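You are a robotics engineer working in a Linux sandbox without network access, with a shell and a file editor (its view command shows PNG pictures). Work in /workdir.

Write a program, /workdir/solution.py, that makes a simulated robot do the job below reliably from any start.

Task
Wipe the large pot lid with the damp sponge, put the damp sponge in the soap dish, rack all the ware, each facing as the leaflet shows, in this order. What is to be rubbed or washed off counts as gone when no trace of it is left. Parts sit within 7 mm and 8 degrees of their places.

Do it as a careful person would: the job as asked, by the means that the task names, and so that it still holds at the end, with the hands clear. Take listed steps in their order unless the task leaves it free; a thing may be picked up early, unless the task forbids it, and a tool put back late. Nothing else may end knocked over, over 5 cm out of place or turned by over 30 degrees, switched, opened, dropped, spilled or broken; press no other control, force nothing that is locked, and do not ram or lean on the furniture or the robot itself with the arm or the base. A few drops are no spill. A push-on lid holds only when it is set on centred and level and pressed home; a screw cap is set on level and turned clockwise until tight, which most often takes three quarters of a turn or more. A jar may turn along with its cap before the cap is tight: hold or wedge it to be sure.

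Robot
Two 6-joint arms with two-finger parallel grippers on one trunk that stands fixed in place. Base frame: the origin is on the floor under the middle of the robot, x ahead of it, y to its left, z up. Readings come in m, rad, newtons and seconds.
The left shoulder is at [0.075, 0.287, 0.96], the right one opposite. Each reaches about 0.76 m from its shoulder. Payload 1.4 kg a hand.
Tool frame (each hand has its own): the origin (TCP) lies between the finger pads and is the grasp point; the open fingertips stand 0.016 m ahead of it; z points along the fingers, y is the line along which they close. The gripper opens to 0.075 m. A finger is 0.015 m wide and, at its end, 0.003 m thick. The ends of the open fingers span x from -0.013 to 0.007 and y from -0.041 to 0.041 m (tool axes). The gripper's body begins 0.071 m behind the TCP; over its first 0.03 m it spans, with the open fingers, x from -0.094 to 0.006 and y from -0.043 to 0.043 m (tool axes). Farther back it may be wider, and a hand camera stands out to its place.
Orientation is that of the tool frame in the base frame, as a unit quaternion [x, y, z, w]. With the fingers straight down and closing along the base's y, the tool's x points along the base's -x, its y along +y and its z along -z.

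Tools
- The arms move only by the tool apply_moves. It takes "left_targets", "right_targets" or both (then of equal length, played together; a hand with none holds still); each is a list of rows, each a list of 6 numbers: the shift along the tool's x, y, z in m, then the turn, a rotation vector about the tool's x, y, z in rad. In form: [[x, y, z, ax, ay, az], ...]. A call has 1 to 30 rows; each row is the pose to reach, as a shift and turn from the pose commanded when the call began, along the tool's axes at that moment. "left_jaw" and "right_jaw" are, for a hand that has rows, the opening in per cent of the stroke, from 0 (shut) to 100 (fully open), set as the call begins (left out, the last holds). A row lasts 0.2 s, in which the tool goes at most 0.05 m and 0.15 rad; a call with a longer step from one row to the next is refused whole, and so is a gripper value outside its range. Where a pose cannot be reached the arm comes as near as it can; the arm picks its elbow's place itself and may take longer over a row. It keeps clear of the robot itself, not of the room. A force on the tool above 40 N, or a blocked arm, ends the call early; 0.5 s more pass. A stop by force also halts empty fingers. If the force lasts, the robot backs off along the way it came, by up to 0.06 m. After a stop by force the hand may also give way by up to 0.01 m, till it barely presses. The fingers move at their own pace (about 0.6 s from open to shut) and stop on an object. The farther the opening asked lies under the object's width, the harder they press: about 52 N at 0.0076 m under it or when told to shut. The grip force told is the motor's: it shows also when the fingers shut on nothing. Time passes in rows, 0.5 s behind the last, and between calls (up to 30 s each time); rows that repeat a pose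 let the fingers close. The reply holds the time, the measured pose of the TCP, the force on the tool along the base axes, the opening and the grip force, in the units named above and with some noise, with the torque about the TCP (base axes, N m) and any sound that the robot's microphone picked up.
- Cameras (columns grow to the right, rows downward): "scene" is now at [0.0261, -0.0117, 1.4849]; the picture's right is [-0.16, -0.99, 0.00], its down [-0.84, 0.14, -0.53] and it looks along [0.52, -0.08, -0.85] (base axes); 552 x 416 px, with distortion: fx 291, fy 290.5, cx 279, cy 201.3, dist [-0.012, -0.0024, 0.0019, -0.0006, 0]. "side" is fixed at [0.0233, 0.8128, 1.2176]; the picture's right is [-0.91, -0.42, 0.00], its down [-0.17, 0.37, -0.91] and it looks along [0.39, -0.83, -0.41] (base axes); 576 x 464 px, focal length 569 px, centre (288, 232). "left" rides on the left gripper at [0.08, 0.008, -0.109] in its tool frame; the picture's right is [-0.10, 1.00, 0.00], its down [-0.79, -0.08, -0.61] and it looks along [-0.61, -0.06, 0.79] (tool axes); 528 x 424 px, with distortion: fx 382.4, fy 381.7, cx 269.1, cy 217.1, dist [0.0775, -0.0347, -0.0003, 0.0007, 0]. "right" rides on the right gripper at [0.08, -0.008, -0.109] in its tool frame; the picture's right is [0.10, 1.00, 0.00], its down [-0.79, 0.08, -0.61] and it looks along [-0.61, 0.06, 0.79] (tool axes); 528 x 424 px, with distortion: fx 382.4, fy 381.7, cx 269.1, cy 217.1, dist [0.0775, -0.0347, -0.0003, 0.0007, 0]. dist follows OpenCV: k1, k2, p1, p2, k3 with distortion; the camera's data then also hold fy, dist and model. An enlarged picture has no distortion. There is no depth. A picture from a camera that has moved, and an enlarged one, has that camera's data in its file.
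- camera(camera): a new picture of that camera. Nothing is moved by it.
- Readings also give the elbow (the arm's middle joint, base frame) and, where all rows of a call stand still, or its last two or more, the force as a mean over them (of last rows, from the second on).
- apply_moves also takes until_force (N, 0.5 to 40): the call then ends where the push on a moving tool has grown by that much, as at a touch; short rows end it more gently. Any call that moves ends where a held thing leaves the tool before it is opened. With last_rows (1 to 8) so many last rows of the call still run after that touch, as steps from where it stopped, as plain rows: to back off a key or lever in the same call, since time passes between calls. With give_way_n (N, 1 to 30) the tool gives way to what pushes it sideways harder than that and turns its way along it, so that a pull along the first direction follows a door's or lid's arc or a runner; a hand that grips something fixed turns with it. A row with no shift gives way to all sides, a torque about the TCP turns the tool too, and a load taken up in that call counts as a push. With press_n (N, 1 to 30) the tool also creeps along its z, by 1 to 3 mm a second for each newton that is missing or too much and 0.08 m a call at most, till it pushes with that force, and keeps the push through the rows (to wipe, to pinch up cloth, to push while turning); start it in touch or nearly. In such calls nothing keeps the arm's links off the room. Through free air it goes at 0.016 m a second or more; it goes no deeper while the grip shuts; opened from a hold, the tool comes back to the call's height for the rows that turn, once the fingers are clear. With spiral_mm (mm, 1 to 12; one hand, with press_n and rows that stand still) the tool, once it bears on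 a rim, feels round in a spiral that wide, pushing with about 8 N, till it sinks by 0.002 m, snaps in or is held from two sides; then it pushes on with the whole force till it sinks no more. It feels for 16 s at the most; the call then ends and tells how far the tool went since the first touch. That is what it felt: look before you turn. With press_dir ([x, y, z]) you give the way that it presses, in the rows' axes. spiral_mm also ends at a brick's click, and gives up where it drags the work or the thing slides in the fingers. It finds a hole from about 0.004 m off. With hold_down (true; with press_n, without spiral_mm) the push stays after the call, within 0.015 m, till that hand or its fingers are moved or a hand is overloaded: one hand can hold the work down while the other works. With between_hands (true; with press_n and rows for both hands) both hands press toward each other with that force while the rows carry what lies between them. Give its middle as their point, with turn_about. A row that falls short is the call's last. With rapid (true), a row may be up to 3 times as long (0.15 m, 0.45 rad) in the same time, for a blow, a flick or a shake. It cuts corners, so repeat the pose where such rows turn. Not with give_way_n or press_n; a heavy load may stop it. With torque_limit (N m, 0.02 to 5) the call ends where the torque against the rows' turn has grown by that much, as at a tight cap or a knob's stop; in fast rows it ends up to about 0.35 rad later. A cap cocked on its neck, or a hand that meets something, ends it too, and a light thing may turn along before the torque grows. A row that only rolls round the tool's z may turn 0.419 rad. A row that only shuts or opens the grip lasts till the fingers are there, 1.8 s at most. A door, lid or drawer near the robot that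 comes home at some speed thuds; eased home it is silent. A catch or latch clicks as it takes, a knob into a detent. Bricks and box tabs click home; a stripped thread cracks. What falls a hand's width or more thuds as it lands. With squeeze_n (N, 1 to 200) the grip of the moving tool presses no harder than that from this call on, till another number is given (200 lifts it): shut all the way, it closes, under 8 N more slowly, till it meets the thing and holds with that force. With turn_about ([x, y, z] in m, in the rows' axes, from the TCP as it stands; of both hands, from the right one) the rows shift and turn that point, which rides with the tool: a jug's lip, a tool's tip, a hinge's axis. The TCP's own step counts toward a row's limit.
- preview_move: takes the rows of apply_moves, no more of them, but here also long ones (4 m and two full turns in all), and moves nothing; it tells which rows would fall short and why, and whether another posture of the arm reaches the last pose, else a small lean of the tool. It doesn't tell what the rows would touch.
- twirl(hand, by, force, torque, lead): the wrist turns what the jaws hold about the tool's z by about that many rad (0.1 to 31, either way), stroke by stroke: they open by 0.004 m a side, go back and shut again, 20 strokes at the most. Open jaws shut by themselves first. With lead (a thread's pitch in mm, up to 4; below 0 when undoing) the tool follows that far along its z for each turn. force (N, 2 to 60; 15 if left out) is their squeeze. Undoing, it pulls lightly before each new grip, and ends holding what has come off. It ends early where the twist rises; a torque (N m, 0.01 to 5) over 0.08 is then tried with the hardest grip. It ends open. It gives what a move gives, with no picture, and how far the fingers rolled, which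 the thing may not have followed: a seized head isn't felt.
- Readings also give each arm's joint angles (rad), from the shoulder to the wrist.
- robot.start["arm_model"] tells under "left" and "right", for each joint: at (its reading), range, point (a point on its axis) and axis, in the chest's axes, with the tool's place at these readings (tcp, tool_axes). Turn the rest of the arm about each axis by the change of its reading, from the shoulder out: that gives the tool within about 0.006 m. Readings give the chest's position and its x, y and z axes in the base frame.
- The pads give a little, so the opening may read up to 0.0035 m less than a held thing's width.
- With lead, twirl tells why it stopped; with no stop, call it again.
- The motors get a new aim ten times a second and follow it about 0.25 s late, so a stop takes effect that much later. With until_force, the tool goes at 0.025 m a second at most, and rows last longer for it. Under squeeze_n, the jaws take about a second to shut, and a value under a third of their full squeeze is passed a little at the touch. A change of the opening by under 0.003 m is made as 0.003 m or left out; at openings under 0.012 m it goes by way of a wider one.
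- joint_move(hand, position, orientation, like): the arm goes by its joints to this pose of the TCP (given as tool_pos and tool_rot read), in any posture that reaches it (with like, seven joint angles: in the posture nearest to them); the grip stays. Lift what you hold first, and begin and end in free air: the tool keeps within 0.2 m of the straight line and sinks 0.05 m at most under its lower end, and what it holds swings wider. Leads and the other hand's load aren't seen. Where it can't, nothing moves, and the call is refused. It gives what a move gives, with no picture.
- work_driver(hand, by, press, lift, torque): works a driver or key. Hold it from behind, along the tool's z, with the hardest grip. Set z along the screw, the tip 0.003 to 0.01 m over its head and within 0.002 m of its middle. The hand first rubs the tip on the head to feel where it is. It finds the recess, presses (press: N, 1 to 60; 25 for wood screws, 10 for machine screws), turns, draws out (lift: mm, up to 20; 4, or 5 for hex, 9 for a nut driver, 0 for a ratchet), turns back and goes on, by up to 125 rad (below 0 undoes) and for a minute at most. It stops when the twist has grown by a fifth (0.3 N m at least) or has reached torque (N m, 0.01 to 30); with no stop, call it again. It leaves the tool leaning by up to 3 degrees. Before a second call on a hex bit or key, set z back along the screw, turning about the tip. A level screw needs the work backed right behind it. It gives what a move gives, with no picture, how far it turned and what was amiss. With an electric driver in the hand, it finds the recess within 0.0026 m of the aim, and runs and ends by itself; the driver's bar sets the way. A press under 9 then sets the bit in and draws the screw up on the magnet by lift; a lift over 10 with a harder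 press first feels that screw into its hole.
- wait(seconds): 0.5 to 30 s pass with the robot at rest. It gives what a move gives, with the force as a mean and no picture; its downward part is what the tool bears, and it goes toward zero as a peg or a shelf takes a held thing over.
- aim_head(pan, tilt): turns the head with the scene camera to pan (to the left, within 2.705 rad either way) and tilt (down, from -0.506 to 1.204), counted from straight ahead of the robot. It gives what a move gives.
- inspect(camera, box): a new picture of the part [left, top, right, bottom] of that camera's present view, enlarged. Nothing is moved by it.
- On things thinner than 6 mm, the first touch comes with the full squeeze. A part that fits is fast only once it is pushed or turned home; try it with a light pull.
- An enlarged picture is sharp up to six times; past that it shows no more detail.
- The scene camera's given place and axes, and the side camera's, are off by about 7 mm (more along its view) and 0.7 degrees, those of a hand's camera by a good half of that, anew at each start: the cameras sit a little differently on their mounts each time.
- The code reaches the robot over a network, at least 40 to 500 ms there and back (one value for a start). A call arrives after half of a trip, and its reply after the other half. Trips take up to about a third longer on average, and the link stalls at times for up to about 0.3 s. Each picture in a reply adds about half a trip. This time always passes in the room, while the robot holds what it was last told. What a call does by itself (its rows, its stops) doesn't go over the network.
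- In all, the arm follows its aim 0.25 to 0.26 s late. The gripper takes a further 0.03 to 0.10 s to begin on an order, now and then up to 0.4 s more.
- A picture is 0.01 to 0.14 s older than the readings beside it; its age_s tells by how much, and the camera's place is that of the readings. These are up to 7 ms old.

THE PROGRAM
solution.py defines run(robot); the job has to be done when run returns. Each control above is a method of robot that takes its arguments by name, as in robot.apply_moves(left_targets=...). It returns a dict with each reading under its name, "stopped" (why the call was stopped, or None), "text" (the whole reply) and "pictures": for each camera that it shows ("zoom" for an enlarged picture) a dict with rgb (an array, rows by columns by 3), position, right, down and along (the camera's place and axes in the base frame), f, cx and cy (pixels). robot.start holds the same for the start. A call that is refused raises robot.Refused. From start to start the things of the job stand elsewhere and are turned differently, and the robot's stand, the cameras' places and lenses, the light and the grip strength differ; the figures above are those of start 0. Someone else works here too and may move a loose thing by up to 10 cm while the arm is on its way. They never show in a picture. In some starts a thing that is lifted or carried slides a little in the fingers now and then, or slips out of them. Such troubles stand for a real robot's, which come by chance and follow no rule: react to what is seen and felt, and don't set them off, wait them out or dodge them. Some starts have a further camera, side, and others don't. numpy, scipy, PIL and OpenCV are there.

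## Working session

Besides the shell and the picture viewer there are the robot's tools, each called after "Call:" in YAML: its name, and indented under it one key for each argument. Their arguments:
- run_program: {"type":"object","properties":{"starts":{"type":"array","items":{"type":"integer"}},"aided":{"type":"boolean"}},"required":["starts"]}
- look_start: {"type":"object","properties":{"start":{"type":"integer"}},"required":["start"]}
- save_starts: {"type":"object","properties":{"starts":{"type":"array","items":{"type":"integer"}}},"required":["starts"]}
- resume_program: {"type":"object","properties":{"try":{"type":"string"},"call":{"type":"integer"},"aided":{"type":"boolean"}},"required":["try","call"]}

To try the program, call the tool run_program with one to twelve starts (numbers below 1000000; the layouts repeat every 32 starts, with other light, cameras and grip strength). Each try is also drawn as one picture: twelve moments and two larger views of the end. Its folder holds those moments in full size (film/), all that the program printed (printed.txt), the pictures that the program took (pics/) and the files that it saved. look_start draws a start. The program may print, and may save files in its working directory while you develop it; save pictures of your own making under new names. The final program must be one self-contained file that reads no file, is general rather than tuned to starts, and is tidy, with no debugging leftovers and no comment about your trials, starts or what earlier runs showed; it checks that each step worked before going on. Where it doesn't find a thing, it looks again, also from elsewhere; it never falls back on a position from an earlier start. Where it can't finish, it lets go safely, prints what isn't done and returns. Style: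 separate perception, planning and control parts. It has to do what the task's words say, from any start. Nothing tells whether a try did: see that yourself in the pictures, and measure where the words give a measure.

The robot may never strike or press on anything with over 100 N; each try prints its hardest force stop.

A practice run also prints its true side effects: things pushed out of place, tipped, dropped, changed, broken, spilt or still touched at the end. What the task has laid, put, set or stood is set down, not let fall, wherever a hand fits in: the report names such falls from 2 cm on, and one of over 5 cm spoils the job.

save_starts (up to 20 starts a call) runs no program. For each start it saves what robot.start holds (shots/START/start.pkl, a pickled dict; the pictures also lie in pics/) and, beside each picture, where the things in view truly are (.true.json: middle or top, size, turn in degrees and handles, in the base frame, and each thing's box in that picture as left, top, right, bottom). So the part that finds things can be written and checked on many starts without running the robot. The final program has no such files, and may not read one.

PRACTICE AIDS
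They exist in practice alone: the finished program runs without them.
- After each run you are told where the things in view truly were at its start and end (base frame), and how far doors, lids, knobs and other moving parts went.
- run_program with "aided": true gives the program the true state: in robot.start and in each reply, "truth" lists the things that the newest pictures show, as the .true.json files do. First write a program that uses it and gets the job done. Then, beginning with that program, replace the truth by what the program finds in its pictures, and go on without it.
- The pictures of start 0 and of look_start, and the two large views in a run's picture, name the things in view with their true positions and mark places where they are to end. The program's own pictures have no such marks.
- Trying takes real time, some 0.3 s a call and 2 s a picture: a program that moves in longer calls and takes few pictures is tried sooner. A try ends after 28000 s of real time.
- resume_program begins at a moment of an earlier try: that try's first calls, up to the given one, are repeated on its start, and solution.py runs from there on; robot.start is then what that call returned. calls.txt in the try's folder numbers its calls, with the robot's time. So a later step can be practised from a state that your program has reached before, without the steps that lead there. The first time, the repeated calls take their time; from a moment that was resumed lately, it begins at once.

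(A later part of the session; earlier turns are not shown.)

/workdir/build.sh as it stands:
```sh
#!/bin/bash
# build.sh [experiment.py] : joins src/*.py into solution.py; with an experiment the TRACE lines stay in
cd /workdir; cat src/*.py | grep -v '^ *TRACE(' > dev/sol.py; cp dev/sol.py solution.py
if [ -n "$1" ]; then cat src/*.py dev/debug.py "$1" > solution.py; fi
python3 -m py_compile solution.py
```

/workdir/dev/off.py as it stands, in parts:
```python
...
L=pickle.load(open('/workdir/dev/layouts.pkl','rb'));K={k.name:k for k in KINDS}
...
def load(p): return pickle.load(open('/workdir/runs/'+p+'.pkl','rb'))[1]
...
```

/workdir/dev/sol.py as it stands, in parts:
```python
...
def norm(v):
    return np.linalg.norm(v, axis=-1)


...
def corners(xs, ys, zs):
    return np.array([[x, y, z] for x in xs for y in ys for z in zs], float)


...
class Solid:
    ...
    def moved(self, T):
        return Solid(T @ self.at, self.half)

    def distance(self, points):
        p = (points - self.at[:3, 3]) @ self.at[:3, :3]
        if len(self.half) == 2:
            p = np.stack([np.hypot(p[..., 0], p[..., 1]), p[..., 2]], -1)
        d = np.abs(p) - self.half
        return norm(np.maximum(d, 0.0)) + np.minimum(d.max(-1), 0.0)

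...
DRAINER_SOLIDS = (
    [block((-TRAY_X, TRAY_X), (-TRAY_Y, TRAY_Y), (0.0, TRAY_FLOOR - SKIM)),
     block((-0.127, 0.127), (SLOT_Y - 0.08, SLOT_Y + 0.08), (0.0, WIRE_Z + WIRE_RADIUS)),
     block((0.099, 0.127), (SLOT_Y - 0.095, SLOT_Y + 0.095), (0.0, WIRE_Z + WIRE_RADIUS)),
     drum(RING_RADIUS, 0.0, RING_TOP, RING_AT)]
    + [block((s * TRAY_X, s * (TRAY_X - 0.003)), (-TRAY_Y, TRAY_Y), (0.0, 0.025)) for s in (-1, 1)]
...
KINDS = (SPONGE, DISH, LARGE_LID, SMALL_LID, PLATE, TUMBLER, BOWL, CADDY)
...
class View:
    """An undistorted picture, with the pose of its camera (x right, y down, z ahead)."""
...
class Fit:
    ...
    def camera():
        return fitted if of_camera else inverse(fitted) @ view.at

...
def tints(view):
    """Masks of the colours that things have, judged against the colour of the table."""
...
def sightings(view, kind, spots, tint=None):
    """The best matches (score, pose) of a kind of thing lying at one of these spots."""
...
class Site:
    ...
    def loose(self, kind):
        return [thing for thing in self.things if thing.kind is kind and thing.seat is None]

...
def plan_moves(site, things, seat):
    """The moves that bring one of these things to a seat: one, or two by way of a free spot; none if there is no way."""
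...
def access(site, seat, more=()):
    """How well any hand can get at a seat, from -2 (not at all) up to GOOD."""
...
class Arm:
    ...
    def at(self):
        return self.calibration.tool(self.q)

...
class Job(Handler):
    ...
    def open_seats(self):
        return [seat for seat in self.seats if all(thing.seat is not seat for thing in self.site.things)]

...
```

```bash
cd /workdir && cat > dev/par.py <<'E'
def run(robot):
    t=time.time()
    for k in range(6): robot.inspect(camera='scene',box=[100,100,238,204])
    t1=time.time()
    for k in range(3): robot.camera(camera='left')
    t2=time.time()
    robot.wait(seconds=10)
    print('begin %.0f zooms %.1f hand %.1f wait %.1f end %.0f'%(t%10000,t1-t,t2-t1,time.time()-t2,time.time()%10000))
E
./build.sh dev/par.py; grep -n "MOVE\|  in \|SAVED" runs/029_start0/log.txt | cut -c1-170 | head -90
```

```text
1:MOVE left large lid [425.1 212.5   0. ] to [730.8  -9.7 103.5] merit 2.37 lean 35 t 0 c58 w67
9:  in large lid open 29.0 F [-0.7 -0.8 -0.6] miss [ 0.2  0.2  1.8  1.3 -0.7 -3.3] ['1.8'] t 159 c81 w103
10:  in large lid open 29.0 F [-3.2  0.6 -0.5] miss [ 0.4 -0.2  1.2 -3.7 -7.  -6. ] ['1.3'] t 161 c85 w106
11:  in large lid open 29.0 F [ 0.1 -0.1 -0.5] miss [-0.7  0.7 -0.2 -2.2  2.2 -5.2] ['1.0'] t 164 c89 w110
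15:SAVED c114 call 114 t 175.6 wall 127
16:MOVE left small lid [626.1 195.3   0. ] to [669.8  -8.8  89. ] merit 1.39 lean 30 t 176 c114 w128
24:  in small lid open 28.4 F [-0.2  0.4 -0.8] miss [-1.6  1.  -0.5  3.2  6.4 -2.4] ['1.9'] t 220 c140 w164
25:  in small lid open 28.4 F [-3.1  1.1 -0.5] miss [-1.2  0.4 -2.4  0.5  7.2 -3.2] ['2.8'] t 222 c144 w167
26:  in small lid open 28.4 F [-1.1  1.   1. ] miss [-1.3 -1.4  0.5  1.3  6.7 -2.9] ['2.0'] t 225 c148 w171
30:SAVED c173 call 173 t 237.8 wall 191
31:MOVE left plate [534.8 378.4  -0. ] to [591.9  -7.6  89. ] merit 2.34 lean 60 t 238 c173 w193
39:  in plate open 2.3 F [ 0.1  0.  -0.3] miss [-1.2 -0.6  3.  -2.5 -1.6 -4.8] ['3.3'] t 281 c196 w229
40:  in plate open 2.3 F [-4.1  0.2 -1.4] miss [-5.5 -1.2  0.8 -9.6 14.4 -6.2] ['5.7'] t 283 c200 w233
41:  in plate open 2.3 F [-0.8  0.2  0.7] miss [ -4.4  -2.2   4.2 -18.7  15.3 -12.3] ['6.5'] t 286 c204 w239
46:SAVED c228 call 228 t 296.3 wall 257
47:MOVE right plate [ 579.5 -673.6    0. ] to [591.9  -7.6  89. ] merit 1.37 lean 48 t 296 c228 w259
54:SAVED c260 call 260 t 327.0 wall 285
55:MOVE right plate [ 599.1 -677.6   -0. ] to [591.9  -7.6  89. ] merit 1.99 lean 54 t 327 c260 w286
62:SAVED c290 call 290 t 357.2 wall 312
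63:MOVE right plate [ 613.9 -684.2   -0. ] to [591.9  -7.6  89. ] merit 2.08 lean 54 t 357 c290 w314
71:SAVED c322 call 322 t 389.4 wall 341
72:MOVE right plate [ 639.6 -693.3   -0. ] to [591.9  -7.6  89. ] merit 2.33 lean 60 t 389 c322 w343
81:  in plate open 5.2 F [ 0.2 -1.1  2.2] miss [  7.2  -0.6  -2.5  53.8 -61.1   5.5] ['20.3'] t 430 c343 w392
86:  in plate open 5.2 F [-1.  -0.2  1. ] miss [  7.4  -0.6  -0.1  38.5 -43.4   1. ] ['24.9'] t 443 c357 w421
91:  in plate open 5.2 F [-1.8 -1.2  1.1] miss [  7.1  -1.2  -0.8  47.2 -48.8   3.8] ['23.7'] t 456 c371 w446
97:  in plate open 5.0 F [-1.9  0.4  2.2] miss [  6.2   0.7   5.1  16.5 -51.5 -27.6] ['20.4'] t 477 c385 w475
102:  in plate open 5.0 F [-2.   0.8  1.4] miss [  6.1   1.3   6.9  13.5 -46.6 -32.7] ['20.7'] t 495 c400 w500
107:  in plate open 5.0 F [-0.8  1.9  3.3] miss [  6.6   1.    4.8  13.7 -49.2 -35. ] ['20.7'] t 511 c413 w522
111:SAVED c441 call 441 t 532.1 wall 551
112:MOVE left plate [555.9 215.1  -0. ] to [541.7  -6.8  89. ] merit 2.43 lean 60 t 532 c441 w553
121:SAVED c476 call 476 t 577.8 wall 594
122:MOVE right plate [535.4 146.4  -0. ] to [541.7  -6.8  89. ] merit 2.43 lean 60 t 578 c476 w596
128:SAVED c504 call 504 t 613.1 wall 625
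129:MOVE right plate [543.1 138.3  -0. ] to [541.7  -6.8  89. ] merit 2.42 lean 60 t 613 c504 w627
134:SAVED c527 call 527 t 642.6 wall 651
135:MOVE right plate [535.4 146.3  -0. ] to [541.7  -6.8  89. ] merit 2.42 lean 60 t 643 c527 w653
141:SAVED c555 call 555 t 677.8 wall 681
142:MOVE left plate [414.4  24.1  -0. ] to [541.7  -6.8  89. ] merit 2.35 lean 60 t 678 c555 w682
147:SAVED c576 call 576 t 697.8 wall 698
148:MOVE right plate [535.6 146.6  -0. ] to [491.5  -6.1  89. ] merit 2.45 lean 60 t 698 c576 w700
154:SAVED c605 call 605 t 732.6 wall 727
155:MOVE right plate [543.4 138.1   0. ] to [491.5  -6.1  89. ] merit 2.45 lean 60 t 733 c605 w729
161:SAVED c633 call 633 t 766.8 wall 756
162:MOVE right plate [535.4 146.5  -0. ] to [491.5  -6.1  89. ] merit 2.45 lean 60 t 767 c633 w758
168:SAVED c659 call 659 t 799.2 wall 783
169:MOVE right plate [543.2 138.3  -0. ] to [491.5  -6.1  89. ] merit 2.45 lean 60 t 799 c659 w785
174:SAVED c682 call 682 t 827.6 wall 807
175:MOVE right plate [535.3 146.6  -0. ] to [491.5  -6.1  89. ] merit 2.45 lean 60 t 828 c682 w808
181:SAVED c711 call 711 t 862.5 wall 835
182:MOVE right tumbler [ 336.8 -226.7   -0. ] to [ 608.  -149.8   15.3] merit 2.72 lean 40 t 862 c711 w836
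190:  in tumbler open 51.7 F [-1.   0.9  1. ] miss [-0.2 -0.3  3.8 -3.3 -1.6  2.5] ['3.8'] t 905 c733 w873
195:SAVED c757 call 757 t 915.8 wall 890
196:MOVE right tumbler [ 391.4 -395.3    0. ] to [ 606.9 -227.    15.3] merit 2.72 lean 40 t 916 c757 w891
204:  in tumbler open 51.3 F [-1.4  0.8  0.5] miss [ 2.6  0.1  2.7  6.3 -1.4 -0.9] ['3.7'] t 952 c777 w922
208:SAVED c801 call 801 t 961.5 wall 939
209:MOVE right tumbler [ 414.  -254.8    0. ] to [ 605.7 -304.1   15.3] merit 2.72 lean 40 t 962 c801 w940
217:  in tumbler open 51.5 F [-0.2  0.6  2. ] miss [ 1.6  1.   3.2  8.1 -5.6  4.7] ['3.7'] t 1001 c824 w976
222:SAVED c848 call 848 t 1010.9 wall 994
223:MOVE right bowl [ 511.3 -534.4    0. ] to [ 515.5 -148.4   15.3] merit 2.52 lean 20 t 1011 c848 w996
232:  in bowl open 62.1 F [-1.4 -0.1  5.1] miss [ -2.1  -1.4   9.5 -10.3  13.7   0.2] ['9.8'] t 1050 c871 w1033
236:SAVED c896 call 896 t 1061.3 wall 1053
237:MOVE right bowl [ 354.5 -484.4    0. ] to [ 514.4 -225.6   15.3] merit 2.20 lean 30 t 1061 c896 w1055
247:  in bowl open 61.4 F [-1.1 -1.5  6. ] miss [-1.8 -0.7 -0.1  1.6  9.  -3.8] ['10.6'] t 1100 c919 w1091
252:SAVED c944 call 944 t 1111.1 wall 1112
253:MOVE right cutlery cup [ 378.9 -584.    -0. ] to [ 699.1 -228.4   15.3] merit 2.61 lean 50 t 1111 c944 w1125
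261:  in cutlery cup open 56.5 F [-0.8 -0.6  8. ] miss [ 15.9   0.7  25.8   3.9 -89.4  -0.9] ['30.3'] t 1162 c966 w1163
265:  in cutlery cup open 56.5 F [-2.1  0.2  7.4] miss [ 15.2   1.   25.7  16.9 -89.3  -4.2] ['29.9'] t 1175 c978 w1184
269:  in cutlery cup open 56.3 F [-0.3 -0.4  0.2] miss [-1.   0.1  1.  -4.2  9.5 -0.2] ['1.4'] t 1188 c990 w1206
273:SAVED c1014 call 1014 t 1198.7 wall 1225
```

Call:
run_program:
  starts: [0,1,2,3]

```text
start 0: the program ran to its end; ended at 13 s after 10 calls; force stops 0; side effects: none; picture: runs/033_start0/film.png
truly, at the start (base frame, m): 
truly, at the end (base frame, m): 
begin 8499 zooms 2.6 hand 1.3 wait 5.0 end 8508

start 1: the program ran to its end; ended at 11 s after 10 calls; force stops 0; side effects: none; picture: runs/033_start1/film.png
truly, at the start (base frame, m): 
truly, at the end (base frame, m): 
begin 8499 zooms 2.2 hand 1.1 wait 5.2 end 8507

start 2: the program ran to its end; ended at 13 s after 10 calls; force stops 0; side effects: none; picture: runs/033_start2/film.png
truly, at the start (base frame, m): 
truly, at the end (base frame, m): 
begin 8499 zooms 2.8 hand 1.3 wait 5.3 end 8509

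start 3: the program ran to its end; ended at 15 s after 10 calls; force stops 0; side effects: none; picture: runs/033_start3/film.png
truly, at the start (base frame, m): 
truly, at the end (base frame, m): 
begin 8499 zooms 3.2 hand 1.6 wait 5.3 end 8509
```

```bash
cd /workdir && cat dev/pinch.py; grep -v "fit\|call" runs/032_start0/log.txt | cut -c1-150 | head -40; sed -n 182,275p runs/029_start0/log.txt | grep -v SAVED | cut -c1-140 | grep "fit\|sighted\|survey" | tail -32
```

```text
def trial(w, hand, thing, slope, depth, mode, far):
    arm = w.arms[hand]; tips = shift(0, 0, -FINGER_TIP)
    g = tool_pose((-0.061, 0.0, 0.0135), 0.0, np.pi / 2 - np.radians(slope), np.array([-np.pi / 2, np.pi / 2])) @ tips
    gs = (spins_of(PLATE)[:, None] @ g).reshape(-1, 4, 4)
    pl = w.site.planner(hand, (thing,)); ways = ways_to_take(thing.at @ gs)
    home = np.array([0.52, 0.33, 0]) - thing.at[:3, 3]
    sc = merits(pl, ways, 0.016) - 0.3 * norm(arm.calibration.joints(ways[:, 0])[0] - arm.q) + 5 * ways[:, 3, :3, 2] @ home
    grasp = gs[sc.argmax()]
    if far or norm(gap(thing.at @ grasp, arm.at)[3:]) > 0.2:
        w.go(hand, ways_to_take(thing.at @ grasp)[0], 0.016); w.look_closely(hand, thing, 0.03)
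        arm.follow(ways_to_take(thing.at @ grasp)[1:3], 0.1)
    else:
        w.look_closely(hand, thing, 0.03); arm.follow(ways_to_take(thing.at @ grasp)[2:3], 0.1)
    arm.settle(0.0015); w.look_closely(hand, thing, 0.006)
    T = thing.at @ grasp @ shift(0, 0, depth / 1000)
    arm.follow([T @ shift(0, 0, -0.025), T], 0.04); arm.settle()
    planned = (inverse(arm.at) @ thing.at @ grasp)[:3, 3] * 1000
    v = arm.look(); at = sight_lying(v, thing, 0.004)
    seen = (inverse(arm.at) @ at @ grasp)[:3, 3] * 1000 if at is not None else None
    before = arm.at
    if mode == 'a': arm.grip(0.0, 15.0)
    elif mode == 'c': arm.grip(0.0, 5.0)
    else: arm.grip(0.0035, 200)
    o1 = arm.opening; pushed = (inverse(before) @ arm.at)[:3, 3] * 1000
    msg = ''
    if o1 > 0.0008:
        arm.follow([shift(0, 0, 0.07) @ T], 0.05); o2 = arm.opening; arm.grip(0.0, 50.0); o3 = arm.opening
        v = arm.look(); v.at = arm.calibration.mount()
        hold = grasp @ shift(0, 0, FINGER_TIP); hold = nudged(hold, np.r_[0, 0, 0, np.cross(hold[:3, 2], Z) / np.cos(np.radians(slope)) * np.radians(slope)]) @ tips
        pin = shift(0, 0, 0.008); steps = np.arange(-0.012, 0.0121, 0.001)
        at = best_fit(v, PLATE, pin @ spin(X, degrees(-24, 24, 2)) @ inverse(pin) @ inverse(hold), corners(steps[6:-6], (-.001, 0, .001), steps), (0.008, 0.001, 0.008, 0.05, 0.02, 0.03))
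        if at is not None:
            c = carried(at, [[0, 0, FLANGE_Z]])[0]
            msg = 'overlap %.1f tilt %.1f side %.1f' % ((FINGER_TIP - (norm(c - pin[:3, 3]) + 0.008 - PLATE_RADIUS)) * 1000, np.degrees(np.arcsin(at[2, 2])), c[0] * 1000)
        msg = 'lifted %.1f %.1f ' % (o2 * 1000, o3 * 1000) + msg
        arm.anchor(); arm.follow([T], 0.05); msg += ' back %.1f' % (arm.opening * 1000)
    arm.grip(0.016); arm.follow([T @ shift(0, 0, -0.05)], 0.06); arm.anchor()
    log('TRIAL', slope, depth, mode, 'plan', planned, 'seen', seen, 'shut %.1f' % (o1 * 1000), pushed, msg, 'merit %.1f' % sc.max())
def go(w):
    thing = max(w.site.loose(PLATE), key=lambda t: t.at[1, 3])
    todo = [(s, d, m) for s in (27, 30, 36, 42) for m in 'ab' for d in (-3, 0, 3)] + [(30, 7, 'a'), (36, 0, 'c'), (36, 7, 'a')]
    far = True
    for s, d, m in todo:
        try: trial(w, 'left', thing, s, d, m, far); far = False
        except Trouble as e:
            log('T', s, d, m, e); w.free_hands(); w.survey(); far = True; thing = max(w.site.loose(PLATE), key=lambda t: t.at[1, 3])
def run(robot):
    w = resume(robot, '029_start0/c173'); guarded(w, lambda: go(w))
TRIAL 27 -3 a plan [0.2 0.6 2.4] seen [0.7 0.8 2.6] shut 4.5 [-1.6  0.2 -0. ] lifted 2.3 2.0 overlap 7.8 tilt 0.5 side 6.8 back 3.1 merit 2.0
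TRIAL 27 0 a plan [-1.2 -1.7 -0. ] seen [-0.8 -1.9 -0.9] shut 6.1 [ 0.8 -2.1 -0.3] lifted 2.3 2.0 overlap 3.7 tilt -0.9 side -1.9 back 3.2 merit 2.5
TRIAL 27 3 a plan [-0.1 -0.2 -2.8] seen [ 0.3 -0.3 -4.9] shut 6.8 [ 1.  -0.8  0.1] lifted 3.8 2.2 overlap 5.4 tilt -0.9 side -1.9 back 4.0 merit 2.4
TRIAL 27 -3 b plan [ 0.8 -0.2  2.8] seen [ 0.9 -0.8  0.5] shut 5.0 [-0.1 -1.1 -0.5] lifted 3.2 0.0 overlap 1.4 tilt -8.3 side 2.9 back 0.0 merit 2.2
TRIAL 27 0 b plan [-0.1 -0.8  0.1] seen [ 1.3 -0.4 -0.9] shut 4.5 [-1.8 -7.3  0.2] lifted 3.6 0.0  back 0.0 merit 2.2
TRIAL 27 3 b plan [ 0.4  0.8 -3.2] seen [ 3.3 -0.2 -2. ] shut 4.9 [-0.6 -6.7 -0.8] lifted 2.2 2.0 overlap 3.1 tilt -1.1 side 0.5 back 3.8 merit 2.2
TRIAL 30 -3 a plan [-0.6 -0.5  2.7] seen [ 0.7 -1.5  2.9] shut 4.0 [-2.6 -2.4  0.3] lifted 2.3 1.8 overlap 0.5 tilt 2.8 side 1.4 back 2.9 merit 2.4
TRIAL 30 0 a plan [-0.5  0.7  0.1] seen [-0.1  0.5 -1.3] shut 5.8 [ 0.1 -2.6 -0.4] lifted 2.3 2.0 overlap 2.0 tilt -1.0 side -1.9 back 3.8 merit 2.3
TRIAL 30 3 a plan [ 0.5  0.6 -3.3] seen [ 2.2 -0.  -3.9] shut 6.7 [-0.9 -3.2  0. ] lifted 2.5 2.2 overlap 3.9 tilt -1.0 side 0.5 back 4.3 merit 2.2
TRIAL 30 -3 b plan [-1.2 -1.2  3. ] seen [-0.6 -2.1  1.2] shut 4.7 [-0.2 -0.4  0.1] lifted 2.9 2.0 overlap 1.5 tilt -3.0 side -3.9 back 3.1 merit 2.3
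TRIAL 30 0 b plan [ 0.  -0.6 -0.6] seen [ 0.4 -0.2 -0.9] shut 5.0 [-1.8 -7.4  0.3] lifted 2.0 2.0 overlap 1.6 tilt -1.1 side -1.7 back 3.8 merit 2.2
TRIAL 30 3 b plan [-0.  -0.6 -2.8] seen [ 0.9 -0.2 -1.9] shut 6.1 [ 0.1 -4.4  0.3] lifted 2.0 2.0 overlap 2.4 tilt -1.1 side -1.1 back 4.0 merit 2.3
TRIAL 36 -3 a plan [ 0.8 -0.5  2.8] seen [0.5 0.8 2.8] shut 0.0 [ 2.   0.9 -0. ]  merit 2.3
TRIAL 36 0 a plan [-0.9 -1.6 -0.1] seen [-1.5 -1.5 -0.4] shut 6.1 [-0.3 -0.8 -0.3] lifted 2.3 2.0 overlap -2.7 tilt 0.5 side -3.1 back 3.4 merit 2.5
TRIAL 36 3 a plan [ 0.3  0.2 -3.4] seen [-3.  -0.2 -4.6] shut 0.0 [ 2.1 -1.9 -0.7]  merit 2.3
TRIAL 36 -3 b plan [-0.7 -1.1  2.8] seen [-1.6 -0.5  1.8] shut 4.0 [-0.4 -0.2 -0.6] lifted 4.0 0.0 overlap 4.1 tilt -9.6 side -3.9 back 0.0 merit 2.2
TRIAL 36 0 b plan [ 0.3 -0.1 -0.4] seen [-1.1 -0.3 -0.9] shut 4.0 [ 0.3 -0.6 -0.2] lifted 4.0 0.0  back 0.0 merit 2.3
TRIAL 36 3 b plan [ 0.1  1.1 -3.9] seen [ 1.3  1.7 -3. ] shut 4.0 [ 1.7 -2.5 -1. ] lifted 4.0 0.0  back 0.0 merit 2.1
TRIAL 42 -3 a plan [-0.1  0.9  3.2] seen [2.3 1.  4.3] shut 0.0 [-1.9 -0.2  0.3]  merit 2.2
TRIAL 42 0 a plan [ 0.7  0.1 -0.1] seen [-2.5 -1.6  1. ] shut 0.0 [ 0.6 -1.3 -0.2]  merit 2.3
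TRIAL 42 3 a plan [ 0.6  0.8 -3. ] seen [ 1.  -0.6 -2.7] shut 0.0 [-0.4 -0.7  0.5]  merit 2.1
TRIAL 42 -3 b plan [-0.6 -0.2  2.5] seen [-1.3 -0.4  3.4] shut 4.0 [ 0.2  0.7 -0. ] lifted 4.0 0.0 overlap 3.2 tilt -13.9 side -3.9 back 0.0 merit 2.0
TRIAL 42 0 b plan [-0.1 -0.5 -0.6] seen [ 0.1 -1.1 -0.8] shut 4.0 [-1.6 -1.1  0.3] lifted 4.0 0.0 overlap 3.8 tilt -13.9 side -0.2 back 0.0 merit 2.1
TRIAL 42 3 b plan [-0.5  0.2 -3.5] seen [ 0.8 -0.3 -2.3] shut 4.0 [-1.2 -2.2  0. ] lifted 4.0 0.0  back 0.0 merit 1.9
TRIAL 30 7 a plan [ 0.2 -1.4 -6.9] seen [-0.4  0.6 -5.5] shut 6.8 [-0.8 -4.7  0.1] lifted 4.0 2.2 overlap 6.3 tilt -1.0 side -1.0 back 3.1 merit 1.7
TRIAL 36 0 c plan [-1.  -1.  -0.2] seen [-0.5 -2.   0.8] shut 0.5 [0.4 0.2 0.1]  merit 1.8
TRIAL 36 7 a plan [ 0.2  0.1 -6.8] seen [ 2.7 -0.6 -6.5] shut 7.9 [-0.8 -1.6  0.2] lifted 4.9 4.9 overlap 11.5 tilt -12.8 side 2.3 back 4.9 merit 1.7
END ['putting the sponge in the soap dish', 'racking a plate', 'racking a plate', 'racking a plate', 'racking a tumbler', 'racking a tumbler', 'rackin
   fit tumbler 0.69 [  4.5   0.1   2.6   4.5 166.3  -4.5] d089
   sighted False
   fit tumbler 0.71 [  0.1   1.7   7.  -13.7 -12.   16.5] d092
survey seated 13 MISSING d093 t 962 c801 w939
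   fit tumbler 0.78 [-6.4  1.1  4.4 -0.1 -0.3 -0. ] d094
   fit tumbler 0.63 [-0.7 -0.9  0.6 -0.2 -0.2  0. ] d095
   fit tumbler 0.59 [ 2.9 -0.3  1.8 -4.5 97.8  3.2] d096
   sighted False
   fit tumbler 0.74 [  1.2   2.5   6.  -20.5 -17.5 -13.4] d099
survey seated 14  d100 t 1011 c848 w994
   fit bowl 0.74 [ 1.1  0.8  2.  -0.1  0.1 -0. ] d101
   fit bowl 0.68 [-2.2  1.   3.7 -0.3  0.1 -0. ] d102
   fit bowl 0.71 [ 4.7 -0.7 -5.5 -6.5  2.1  2.2] d103
   sighted ('0.95', 627, array([ 0.1,  1. , -0.1,  1.5, -0.4,  2.4]), array([ 0.1,  0.8, -0.1,  1.2, -0.2,  2.2]))
   fit bowl 0.86 [  2.8   0.    5.1 -14.6  -8.3   1.3] d106
survey seated 14  d107 t 1061 c896 w1053
   fit bowl 0.75 [-1.   2.9  3.7 -0.  -0.2  0. ] d108
   fit bowl 0.67 [-4.1  0.7  1.8 -0.2 -0.2 -0. ] d109
   fit bowl 0.70 [ -2.8  -0.3  -2.6   0.3 -37.5  -0.3] d110
   sighted ('0.88', 270, array([-0.2,  0.1,  0.4, -1.3, -0.5, -2.3]), array([-0.2,  0.1,  0.4, -1.2, -0.4, -2.1]))
   fit bowl 0.82 [  1.7   1.3   3.8 -19.8  -7.1  -0. ] d113
survey seated 14  d114 t 1111 c944 w1112
   fit cutlery cup 0.92 [-5.3  0.5  2.9 -0.  -0.1  0. ] d115
   fit cutlery cup 0.85 [-0.5  0.2 -1.  -0.2  0.1  0. ] d116
   fit cutlery cup 0.82 [ 0.4 -0.7  0.5  3.   0.7 -3.6] d117
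   sighted False
   fit cutlery cup 0.85 [ 2.5  0.1 -3.1 -0.6 50.8  0.8] d119
   sighted False
   fit cutlery cup 0.88 [  5.6   0.   -8.    1.4 136.8  -2. ] d121
   sighted False
   fit cutlery cup 0.70 [-2.1  2.1  0.4 24.6  7.9  3. ] d124
survey seated 13 MISSING d125 t 1199 c1014 w1225
```

```bash
cd /workdir && ./build.sh && cd dev && cat > t3.py <<'E'
from off import *
w=load('029_start0/c1014');s=w.site
for t in s.things: print(t.kind.name,t.at[:3,3]*1000,bool(t.seat))
print([ (x.kind.name,x.at[:3,3]*1000) for x in w.open_seats()])
for seat in w.open_seats():
    print(seat.kind,access(s,seat),[ (m.merit,m.hand) for m in plan_moves(s,s.loose(seat.kind),seat)])
E
python3 t3.py; ls ../runs | tr '\n' ' ' | cut -c1-1500; tail -5 ../runs/029_start0/log.txt | cut -c1-200
```

```text
large lid [730.77  -9.71 103.5 ] True
small lid [669.78  -8.78  89.  ] True
tumbler [ 608.04 -149.77   15.3 ] True
tumbler [ 606.87 -226.96   15.3 ] True
tumbler [ 605.7  -304.15   15.3 ] True
bowl [ 515.55 -148.37   15.3 ] True
bowl [ 514.38 -225.56   15.3 ] True
cutlery cup [ 699.06 -228.35   15.3 ] True
soap dish [ 356.45 -104.63    0.01] False
sponge [394.29  19.5    0.  ] False
bowl [ 496.3  -426.81    0.  ] False
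plate [ 652.27 -459.83   -0.  ] False
plate [ 514.98 -424.2     0.  ] False
[('plate', array([591.89,  -7.61,  89.  ])), ('plate', array([541.69,  -6.85,  89.  ])), ('plate', array([491.5 ,  -6.09,  89.  ])), ('bowl', array([ 513.21, -302.75,   15.3 ]))]
plate 1.2 [(np.float64(2.217352689215061), 'right')]
plate 1.2 [(np.float64(2.5197721408749336), 'right')]
plate 1.2 [(np.float64(2.564127167686615), 'right')]
bowl 1.2 []
001_start0 004_start0 005_start0 006_start0 007_start0 008_start0 009_start0 010_start0 010_start16 010_start18 011_start0 012_start0 012_start1 012_start10 012_start11 012_start2 012_start3 012_start4 012_start5 012_start6 012_start7 012_start8 012_start9 013_start12 013_start13 013_start14 013_start15 013_start16 013_start17 013_start18 013_start19 013_start20 013_start21 013_start22 013_start23 014_start24 014_start25 014_start26 014_start27 014_start28 014_start29 014_start30 014_start31 015_start0 016_start0 017_start0 018_start0 019_start0 020_start0 021_start0 022_start0 023_start0 024_start0 025_start0 026_start0 027_start0 028_start0 029_start0 030_start0 031_start0 032_start0 033_start0 033_start1 033_start2 033_start3 
  out cutlery cup open 65.3 F [ 1.4 -0.5  0. ] miss [ 0.5  0.6 -0.9 -4.   6.1  3.8] [] t 1192 c995 w1212
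   fit cutlery cup 0.70 [-2.1  2.1  0.4 24.6  7.9  3. ] d124
survey seated 13 MISSING d125 t 1199 c1014 w1225
SAVED c1014 call 1014 t 1198.7 wall 1225
END ['putting the sponge in the soap dish', 'racking a plate', 'racking a plate', 'racking a plate', 'racking a bowl'] t 1198.7 wall 1238
```

```bash
cd /workdir && ls runs/012_start3 runs/012_start3/pics | head -30 | tr '\n' ' '; ls dev | tr '\n' ' '; grep -l "layouts.pkl" dev/*.py
```

```text
runs/012_start3: calls.txt data.pkl film film.png log.txt pics printed.txt solution.py  runs/012_start3/pics: 000_left.json 000_left.png 000_right.json 000_right.png 000_scene.json 000_scene.png 000_side.json 000_side.png 004_scene.json 004_scene.png 005_zoom.json 005_zoom.png 006_zoom.json 006_zoom.png 007_zoom.json 007_zoom.png 008_zoom.json 008_zoom.png 009_zoom.json __pycache__ a.txt b.txt debug.py dry.py e1.py e10.py e2.py e3.py e4.py e5.py e6.py e7.py e8.py e9.py fronts.pkl full.py gviews.pkl kin.py layouts.pkl mk_mos.py mkposes.py mkposes2.py mos.pkl occ.npy off.py par.py pinch.py plan0.py poses.pkl poses2.pkl rack.py rackm.py racks.pkl sol.py t1.py t10.py t11.py t12.py t13.py t14.py t15.py t16.py t17.py t18.py t19.py t2.py t20.py t21.py t22.py t23.py t24.py t25.py t26.py t27.py t28.py t29.py t3.py t30.py t31.py t32.py t33.py t34.py t4.py t5.py t6.py t7.py t8.py t9.py u.py views0.pkl views1.pkl vis.py zooms.pkl dev/off.py
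dev/t16.py
dev/t17.py
dev/t18.py
```

```bash
cd /workdir/dev && cat mk_mos.py | head -20; cat > t3.py <<'E'
from off import *
M=pickle.load(open('mos.pkl','rb'))
print(type(M),len(M),type(M[0]),[type(x) for x in M[0]])
E
python3 t3.py
```

```text
from sol import *
from u import montage
import pickle,glob,time
np.set_printoptions(precision=1,suppress=True,linewidth=200)
out={}
for s in range(32):
    d=pickle.load(open(glob.glob(f'../runs/01[234]_start{s}/data.pkl')[0],'rb'))
    R=d['R'];D=shift(R[0,3],R[1,3],0)@spin(Z,heading(R));fix=shift(0,0,-R[2,3])
    vs=[View(p) for p in d['tiles']]
    for v in vs: v.at=fix@v.told
    t=time.time()
    m=overhead_view(vs,carried(D,corners((-0.17,0.17),(-0.25,0.25),(0,0.07))))
    ex=inverse(D)@m.at
    f=fit_camera([m],drainer_edges,inverse(fix@R)@m.at,ex,(0.02,0.015),(6,4,3,2,2,2))
    R2=inverse(fix)@m.at@inverse(f.at)
    D=shift(R2[0,3],R2[1,3],0)@spin(Z,heading(R2));fix=D@inverse(R2)
    for v in vs: v.at=fix@v.told
    m=overhead_view(vs,D[:3,3]+corners((-0.4,0.22),(-0.72,0.72),(0,0.09)))
    print(s,round(f.share,2),f.count,R2[:3,3]*1000,rotvec(R2[:3,:3]@D[:3,:3].T)*1000,np.degrees(heading(D)).round(1),gap(R2,R)*1000,m.rgb.shape,round(time.time()-t,2))
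    out[s]=(D,dict(rgb=m.rgb,f=m.focal[0],cx=m.centre[0]+.5,cy=m.centre[1]+.5,position=m.at[:3,3],right=m.at[:3,0],down=m.at[:3,1],along=m.at[:3,2]),m.hidden)
<class 'dict'> 32 <class 'tuple'> [<class 'numpy.ndarray'>, <class 'dict'>, <class 'numpy.ndarray'>]
```

```bash
cd /workdir/dev && cat > t3.py <<'E'
from off import *
M=pickle.load(open('mos.pkl','rb'))
res={k.name:([],[]) for k in KINDS}
for s in range(int(sys.argv[1]),32,2):
    D,p,hid=M[s];v=View(p);v.hidden=hid
    spots = D[:3, 3] + corners(np.arange(-0.36, 0.2, 0.0025), np.arange(-0.66, 0.66, 0.0025), (0.0,))
    spots = spots[DRAINER_SOLIDS[0].moved(D).distance(spots) > 0.02]
    c=tints(v)
    for k in KINDS:
        true=[at for n,at in L[s][1] if n==k.name];got=0
        for sc,at in sightings(v,k,spots,c[k.tint]):
            ok=any(norm(at[:2,3]-t[:2,3])<0.008 for t in true);got+=ok
            near=min(L[s][1],key=lambda t:norm(at[:2,3]-t[1][:2,3]))
            res[k.name][0 if ok else 1].append((round(float(sc),2),s) if ok else (round(float(sc),2),s,near[0][:7],int(1000*norm(at[:2,3]-near[1][:2,3]))))
        if got<k.count: print('missed',s,k)
for n,(a,b) in res.items(): print(n,sorted(a)[:4],sorted(b)[::-1][:5])
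E
(python3 t3.py 0 > a.txt &  python3 t3.py 1 > b.txt; wait); cat a.txt b.txt
```

```text
sponge [(0.86, 4), (0.86, 8), (0.86, 12), (0.86, 22)] [(0.51, 12, 'sponge', 22), (0.48, 6, 'sponge', 15), (0.45, 10, 'sponge', 17), (0.45, 0, 'sponge', 19), (0.44, 22, 'sponge', 19)]
soap dish [(0.84, 14), (0.86, 10), (0.87, 4), (0.87, 8)] [(0.6, 24, 'soap di', 18), (0.54, 24, 'sponge', 17), (0.51, 20, 'soap di', 16), (0.5, 26, 'soap di', 13), (0.48, 30, 'soap di', 28)]
large lid [(0.76, 16), (0.77, 10), (0.77, 14), (0.77, 24)] [(0.35, 8, 'small l', 17), (0.34, 8, 'large l', 16), (0.34, 0, 'small l', 18), (0.32, 28, 'small l', 16), (0.32, 12, 'small l', 16)]
small lid [(0.67, 30), (0.68, 14), (0.68, 20), (0.68, 24)] [(0.51, 28, 'large l', 1), (0.5, 4, 'large l', 1), (0.49, 0, 'large l', 7), (0.48, 8, 'large l', 7), (0.47, 12, 'large l', 10)]
plate [(0.68, 4), (0.71, 10), (0.72, 16), (0.72, 20)] [(0.63, 0, 'small l', 12), (0.62, 28, 'small l', 12), (0.6, 12, 'small l', 15), (0.59, 2, 'small l', 15), (0.58, 22, 'small l', 14)]
tumbler [(0.7, 4), (0.72, 20), (0.72, 22), (0.73, 2)] [(0.56, 28, 'bowl', 39), (0.53, 20, 'bowl', 31), (0.53, 10, 'large l', 37), (0.52, 30, 'bowl', 35), (0.52, 16, 'bowl', 40)]
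bowl [(0.71, 2), (0.73, 4), (0.73, 4), (0.73, 6)] [(0.55, 10, 'large l', 12), (0.51, 20, 'large l', 13), (0.51, 6, 'large l', 11), (0.5, 22, 'large l', 14), (0.5, 14, 'large l', 12)]
cutlery cup [(0.91, 6), (0.92, 18), (0.92, 30), (0.93, 2)] [(0.48, 4, 'cutlery', 16), (0.45, 12, 'cutlery', 18), (0.43, 24, 'cutlery', 18), (0.4, 18, 'cutlery', 17), (0.4, 0, 'cutlery', 13)]
sponge [(0.81, 5), (0.85, 1), (0.85, 3), (0.85, 9)] [(0.48, 5, 'sponge', 16), (0.42, 23, 'sponge', 15), (0.4, 7, 'sponge', 21), (0.39, 27, 'sponge', 22), (0.39, 11, 'sponge', 21)]
soap dish [(0.87, 5), (0.87, 11), (0.88, 9), (0.88, 19)] [(0.56, 7, 'sponge', 16), (0.54, 29, 'soap di', 12), (0.53, 1, 'sponge', 15), (0.52, 7, 'soap di', 14), (0.51, 1, 'soap di', 15)]
large lid [(0.76, 5), (0.76, 9), (0.77, 15), (0.77, 19)] [(0.42, 29, 'large l', 14), (0.4, 1, 'large l', 14), (0.35, 15, 'small l', 15), (0.34, 3, 'small l', 17), (0.33, 23, 'large l', 22)]
small lid [(0.66, 5), (0.67, 9), (0.68, 1), (0.68, 11)] [(0.5, 11, 'large l', 8), (0.49, 25, 'large l', 0), (0.48, 31, 'large l', 7), (0.48, 19, 'large l', 5), (0.48, 17, 'large l', 7)]
plate [(0.7, 7), (0.7, 21), (0.71, 23), (0.72, 11)] [(0.61, 19, 'small l', 13), (0.6, 13, 'small l', 14), (0.6, 7, 'small l', 15), (0.6, 3, 'small l', 15), (0.59, 17, 'small l', 12)]
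tumbler [(0.71, 5), (0.73, 11), (0.74, 1), (0.74, 5)] [(0.52, 27, 'bowl', 28), (0.52, 25, 'bowl', 37), (0.52, 3, 'bowl', 28), (0.51, 23, 'bowl', 35), (0.51, 7, 'bowl', 36)]
bowl [(0.74, 21), (0.75, 1), (0.75, 9), (0.75, 29)] [(0.53, 7, 'large l', 12), (0.52, 29, 'large l', 12), (0.52, 25, 'large l', 12), (0.52, 21, 'large l', 13), (0.52, 13, 'large l', 13)]
cutlery cup [(0.91, 5), (0.92, 3), (0.92, 9), (0.92, 15)] [(0.51, 9, 'cutlery', 12), (0.45, 21, 'cutlery', 18), (0.44, 25, 'cutlery', 16), (0.43, 23, 'cutlery', 20), (0.4, 19, 'cutlery', 11)]
```

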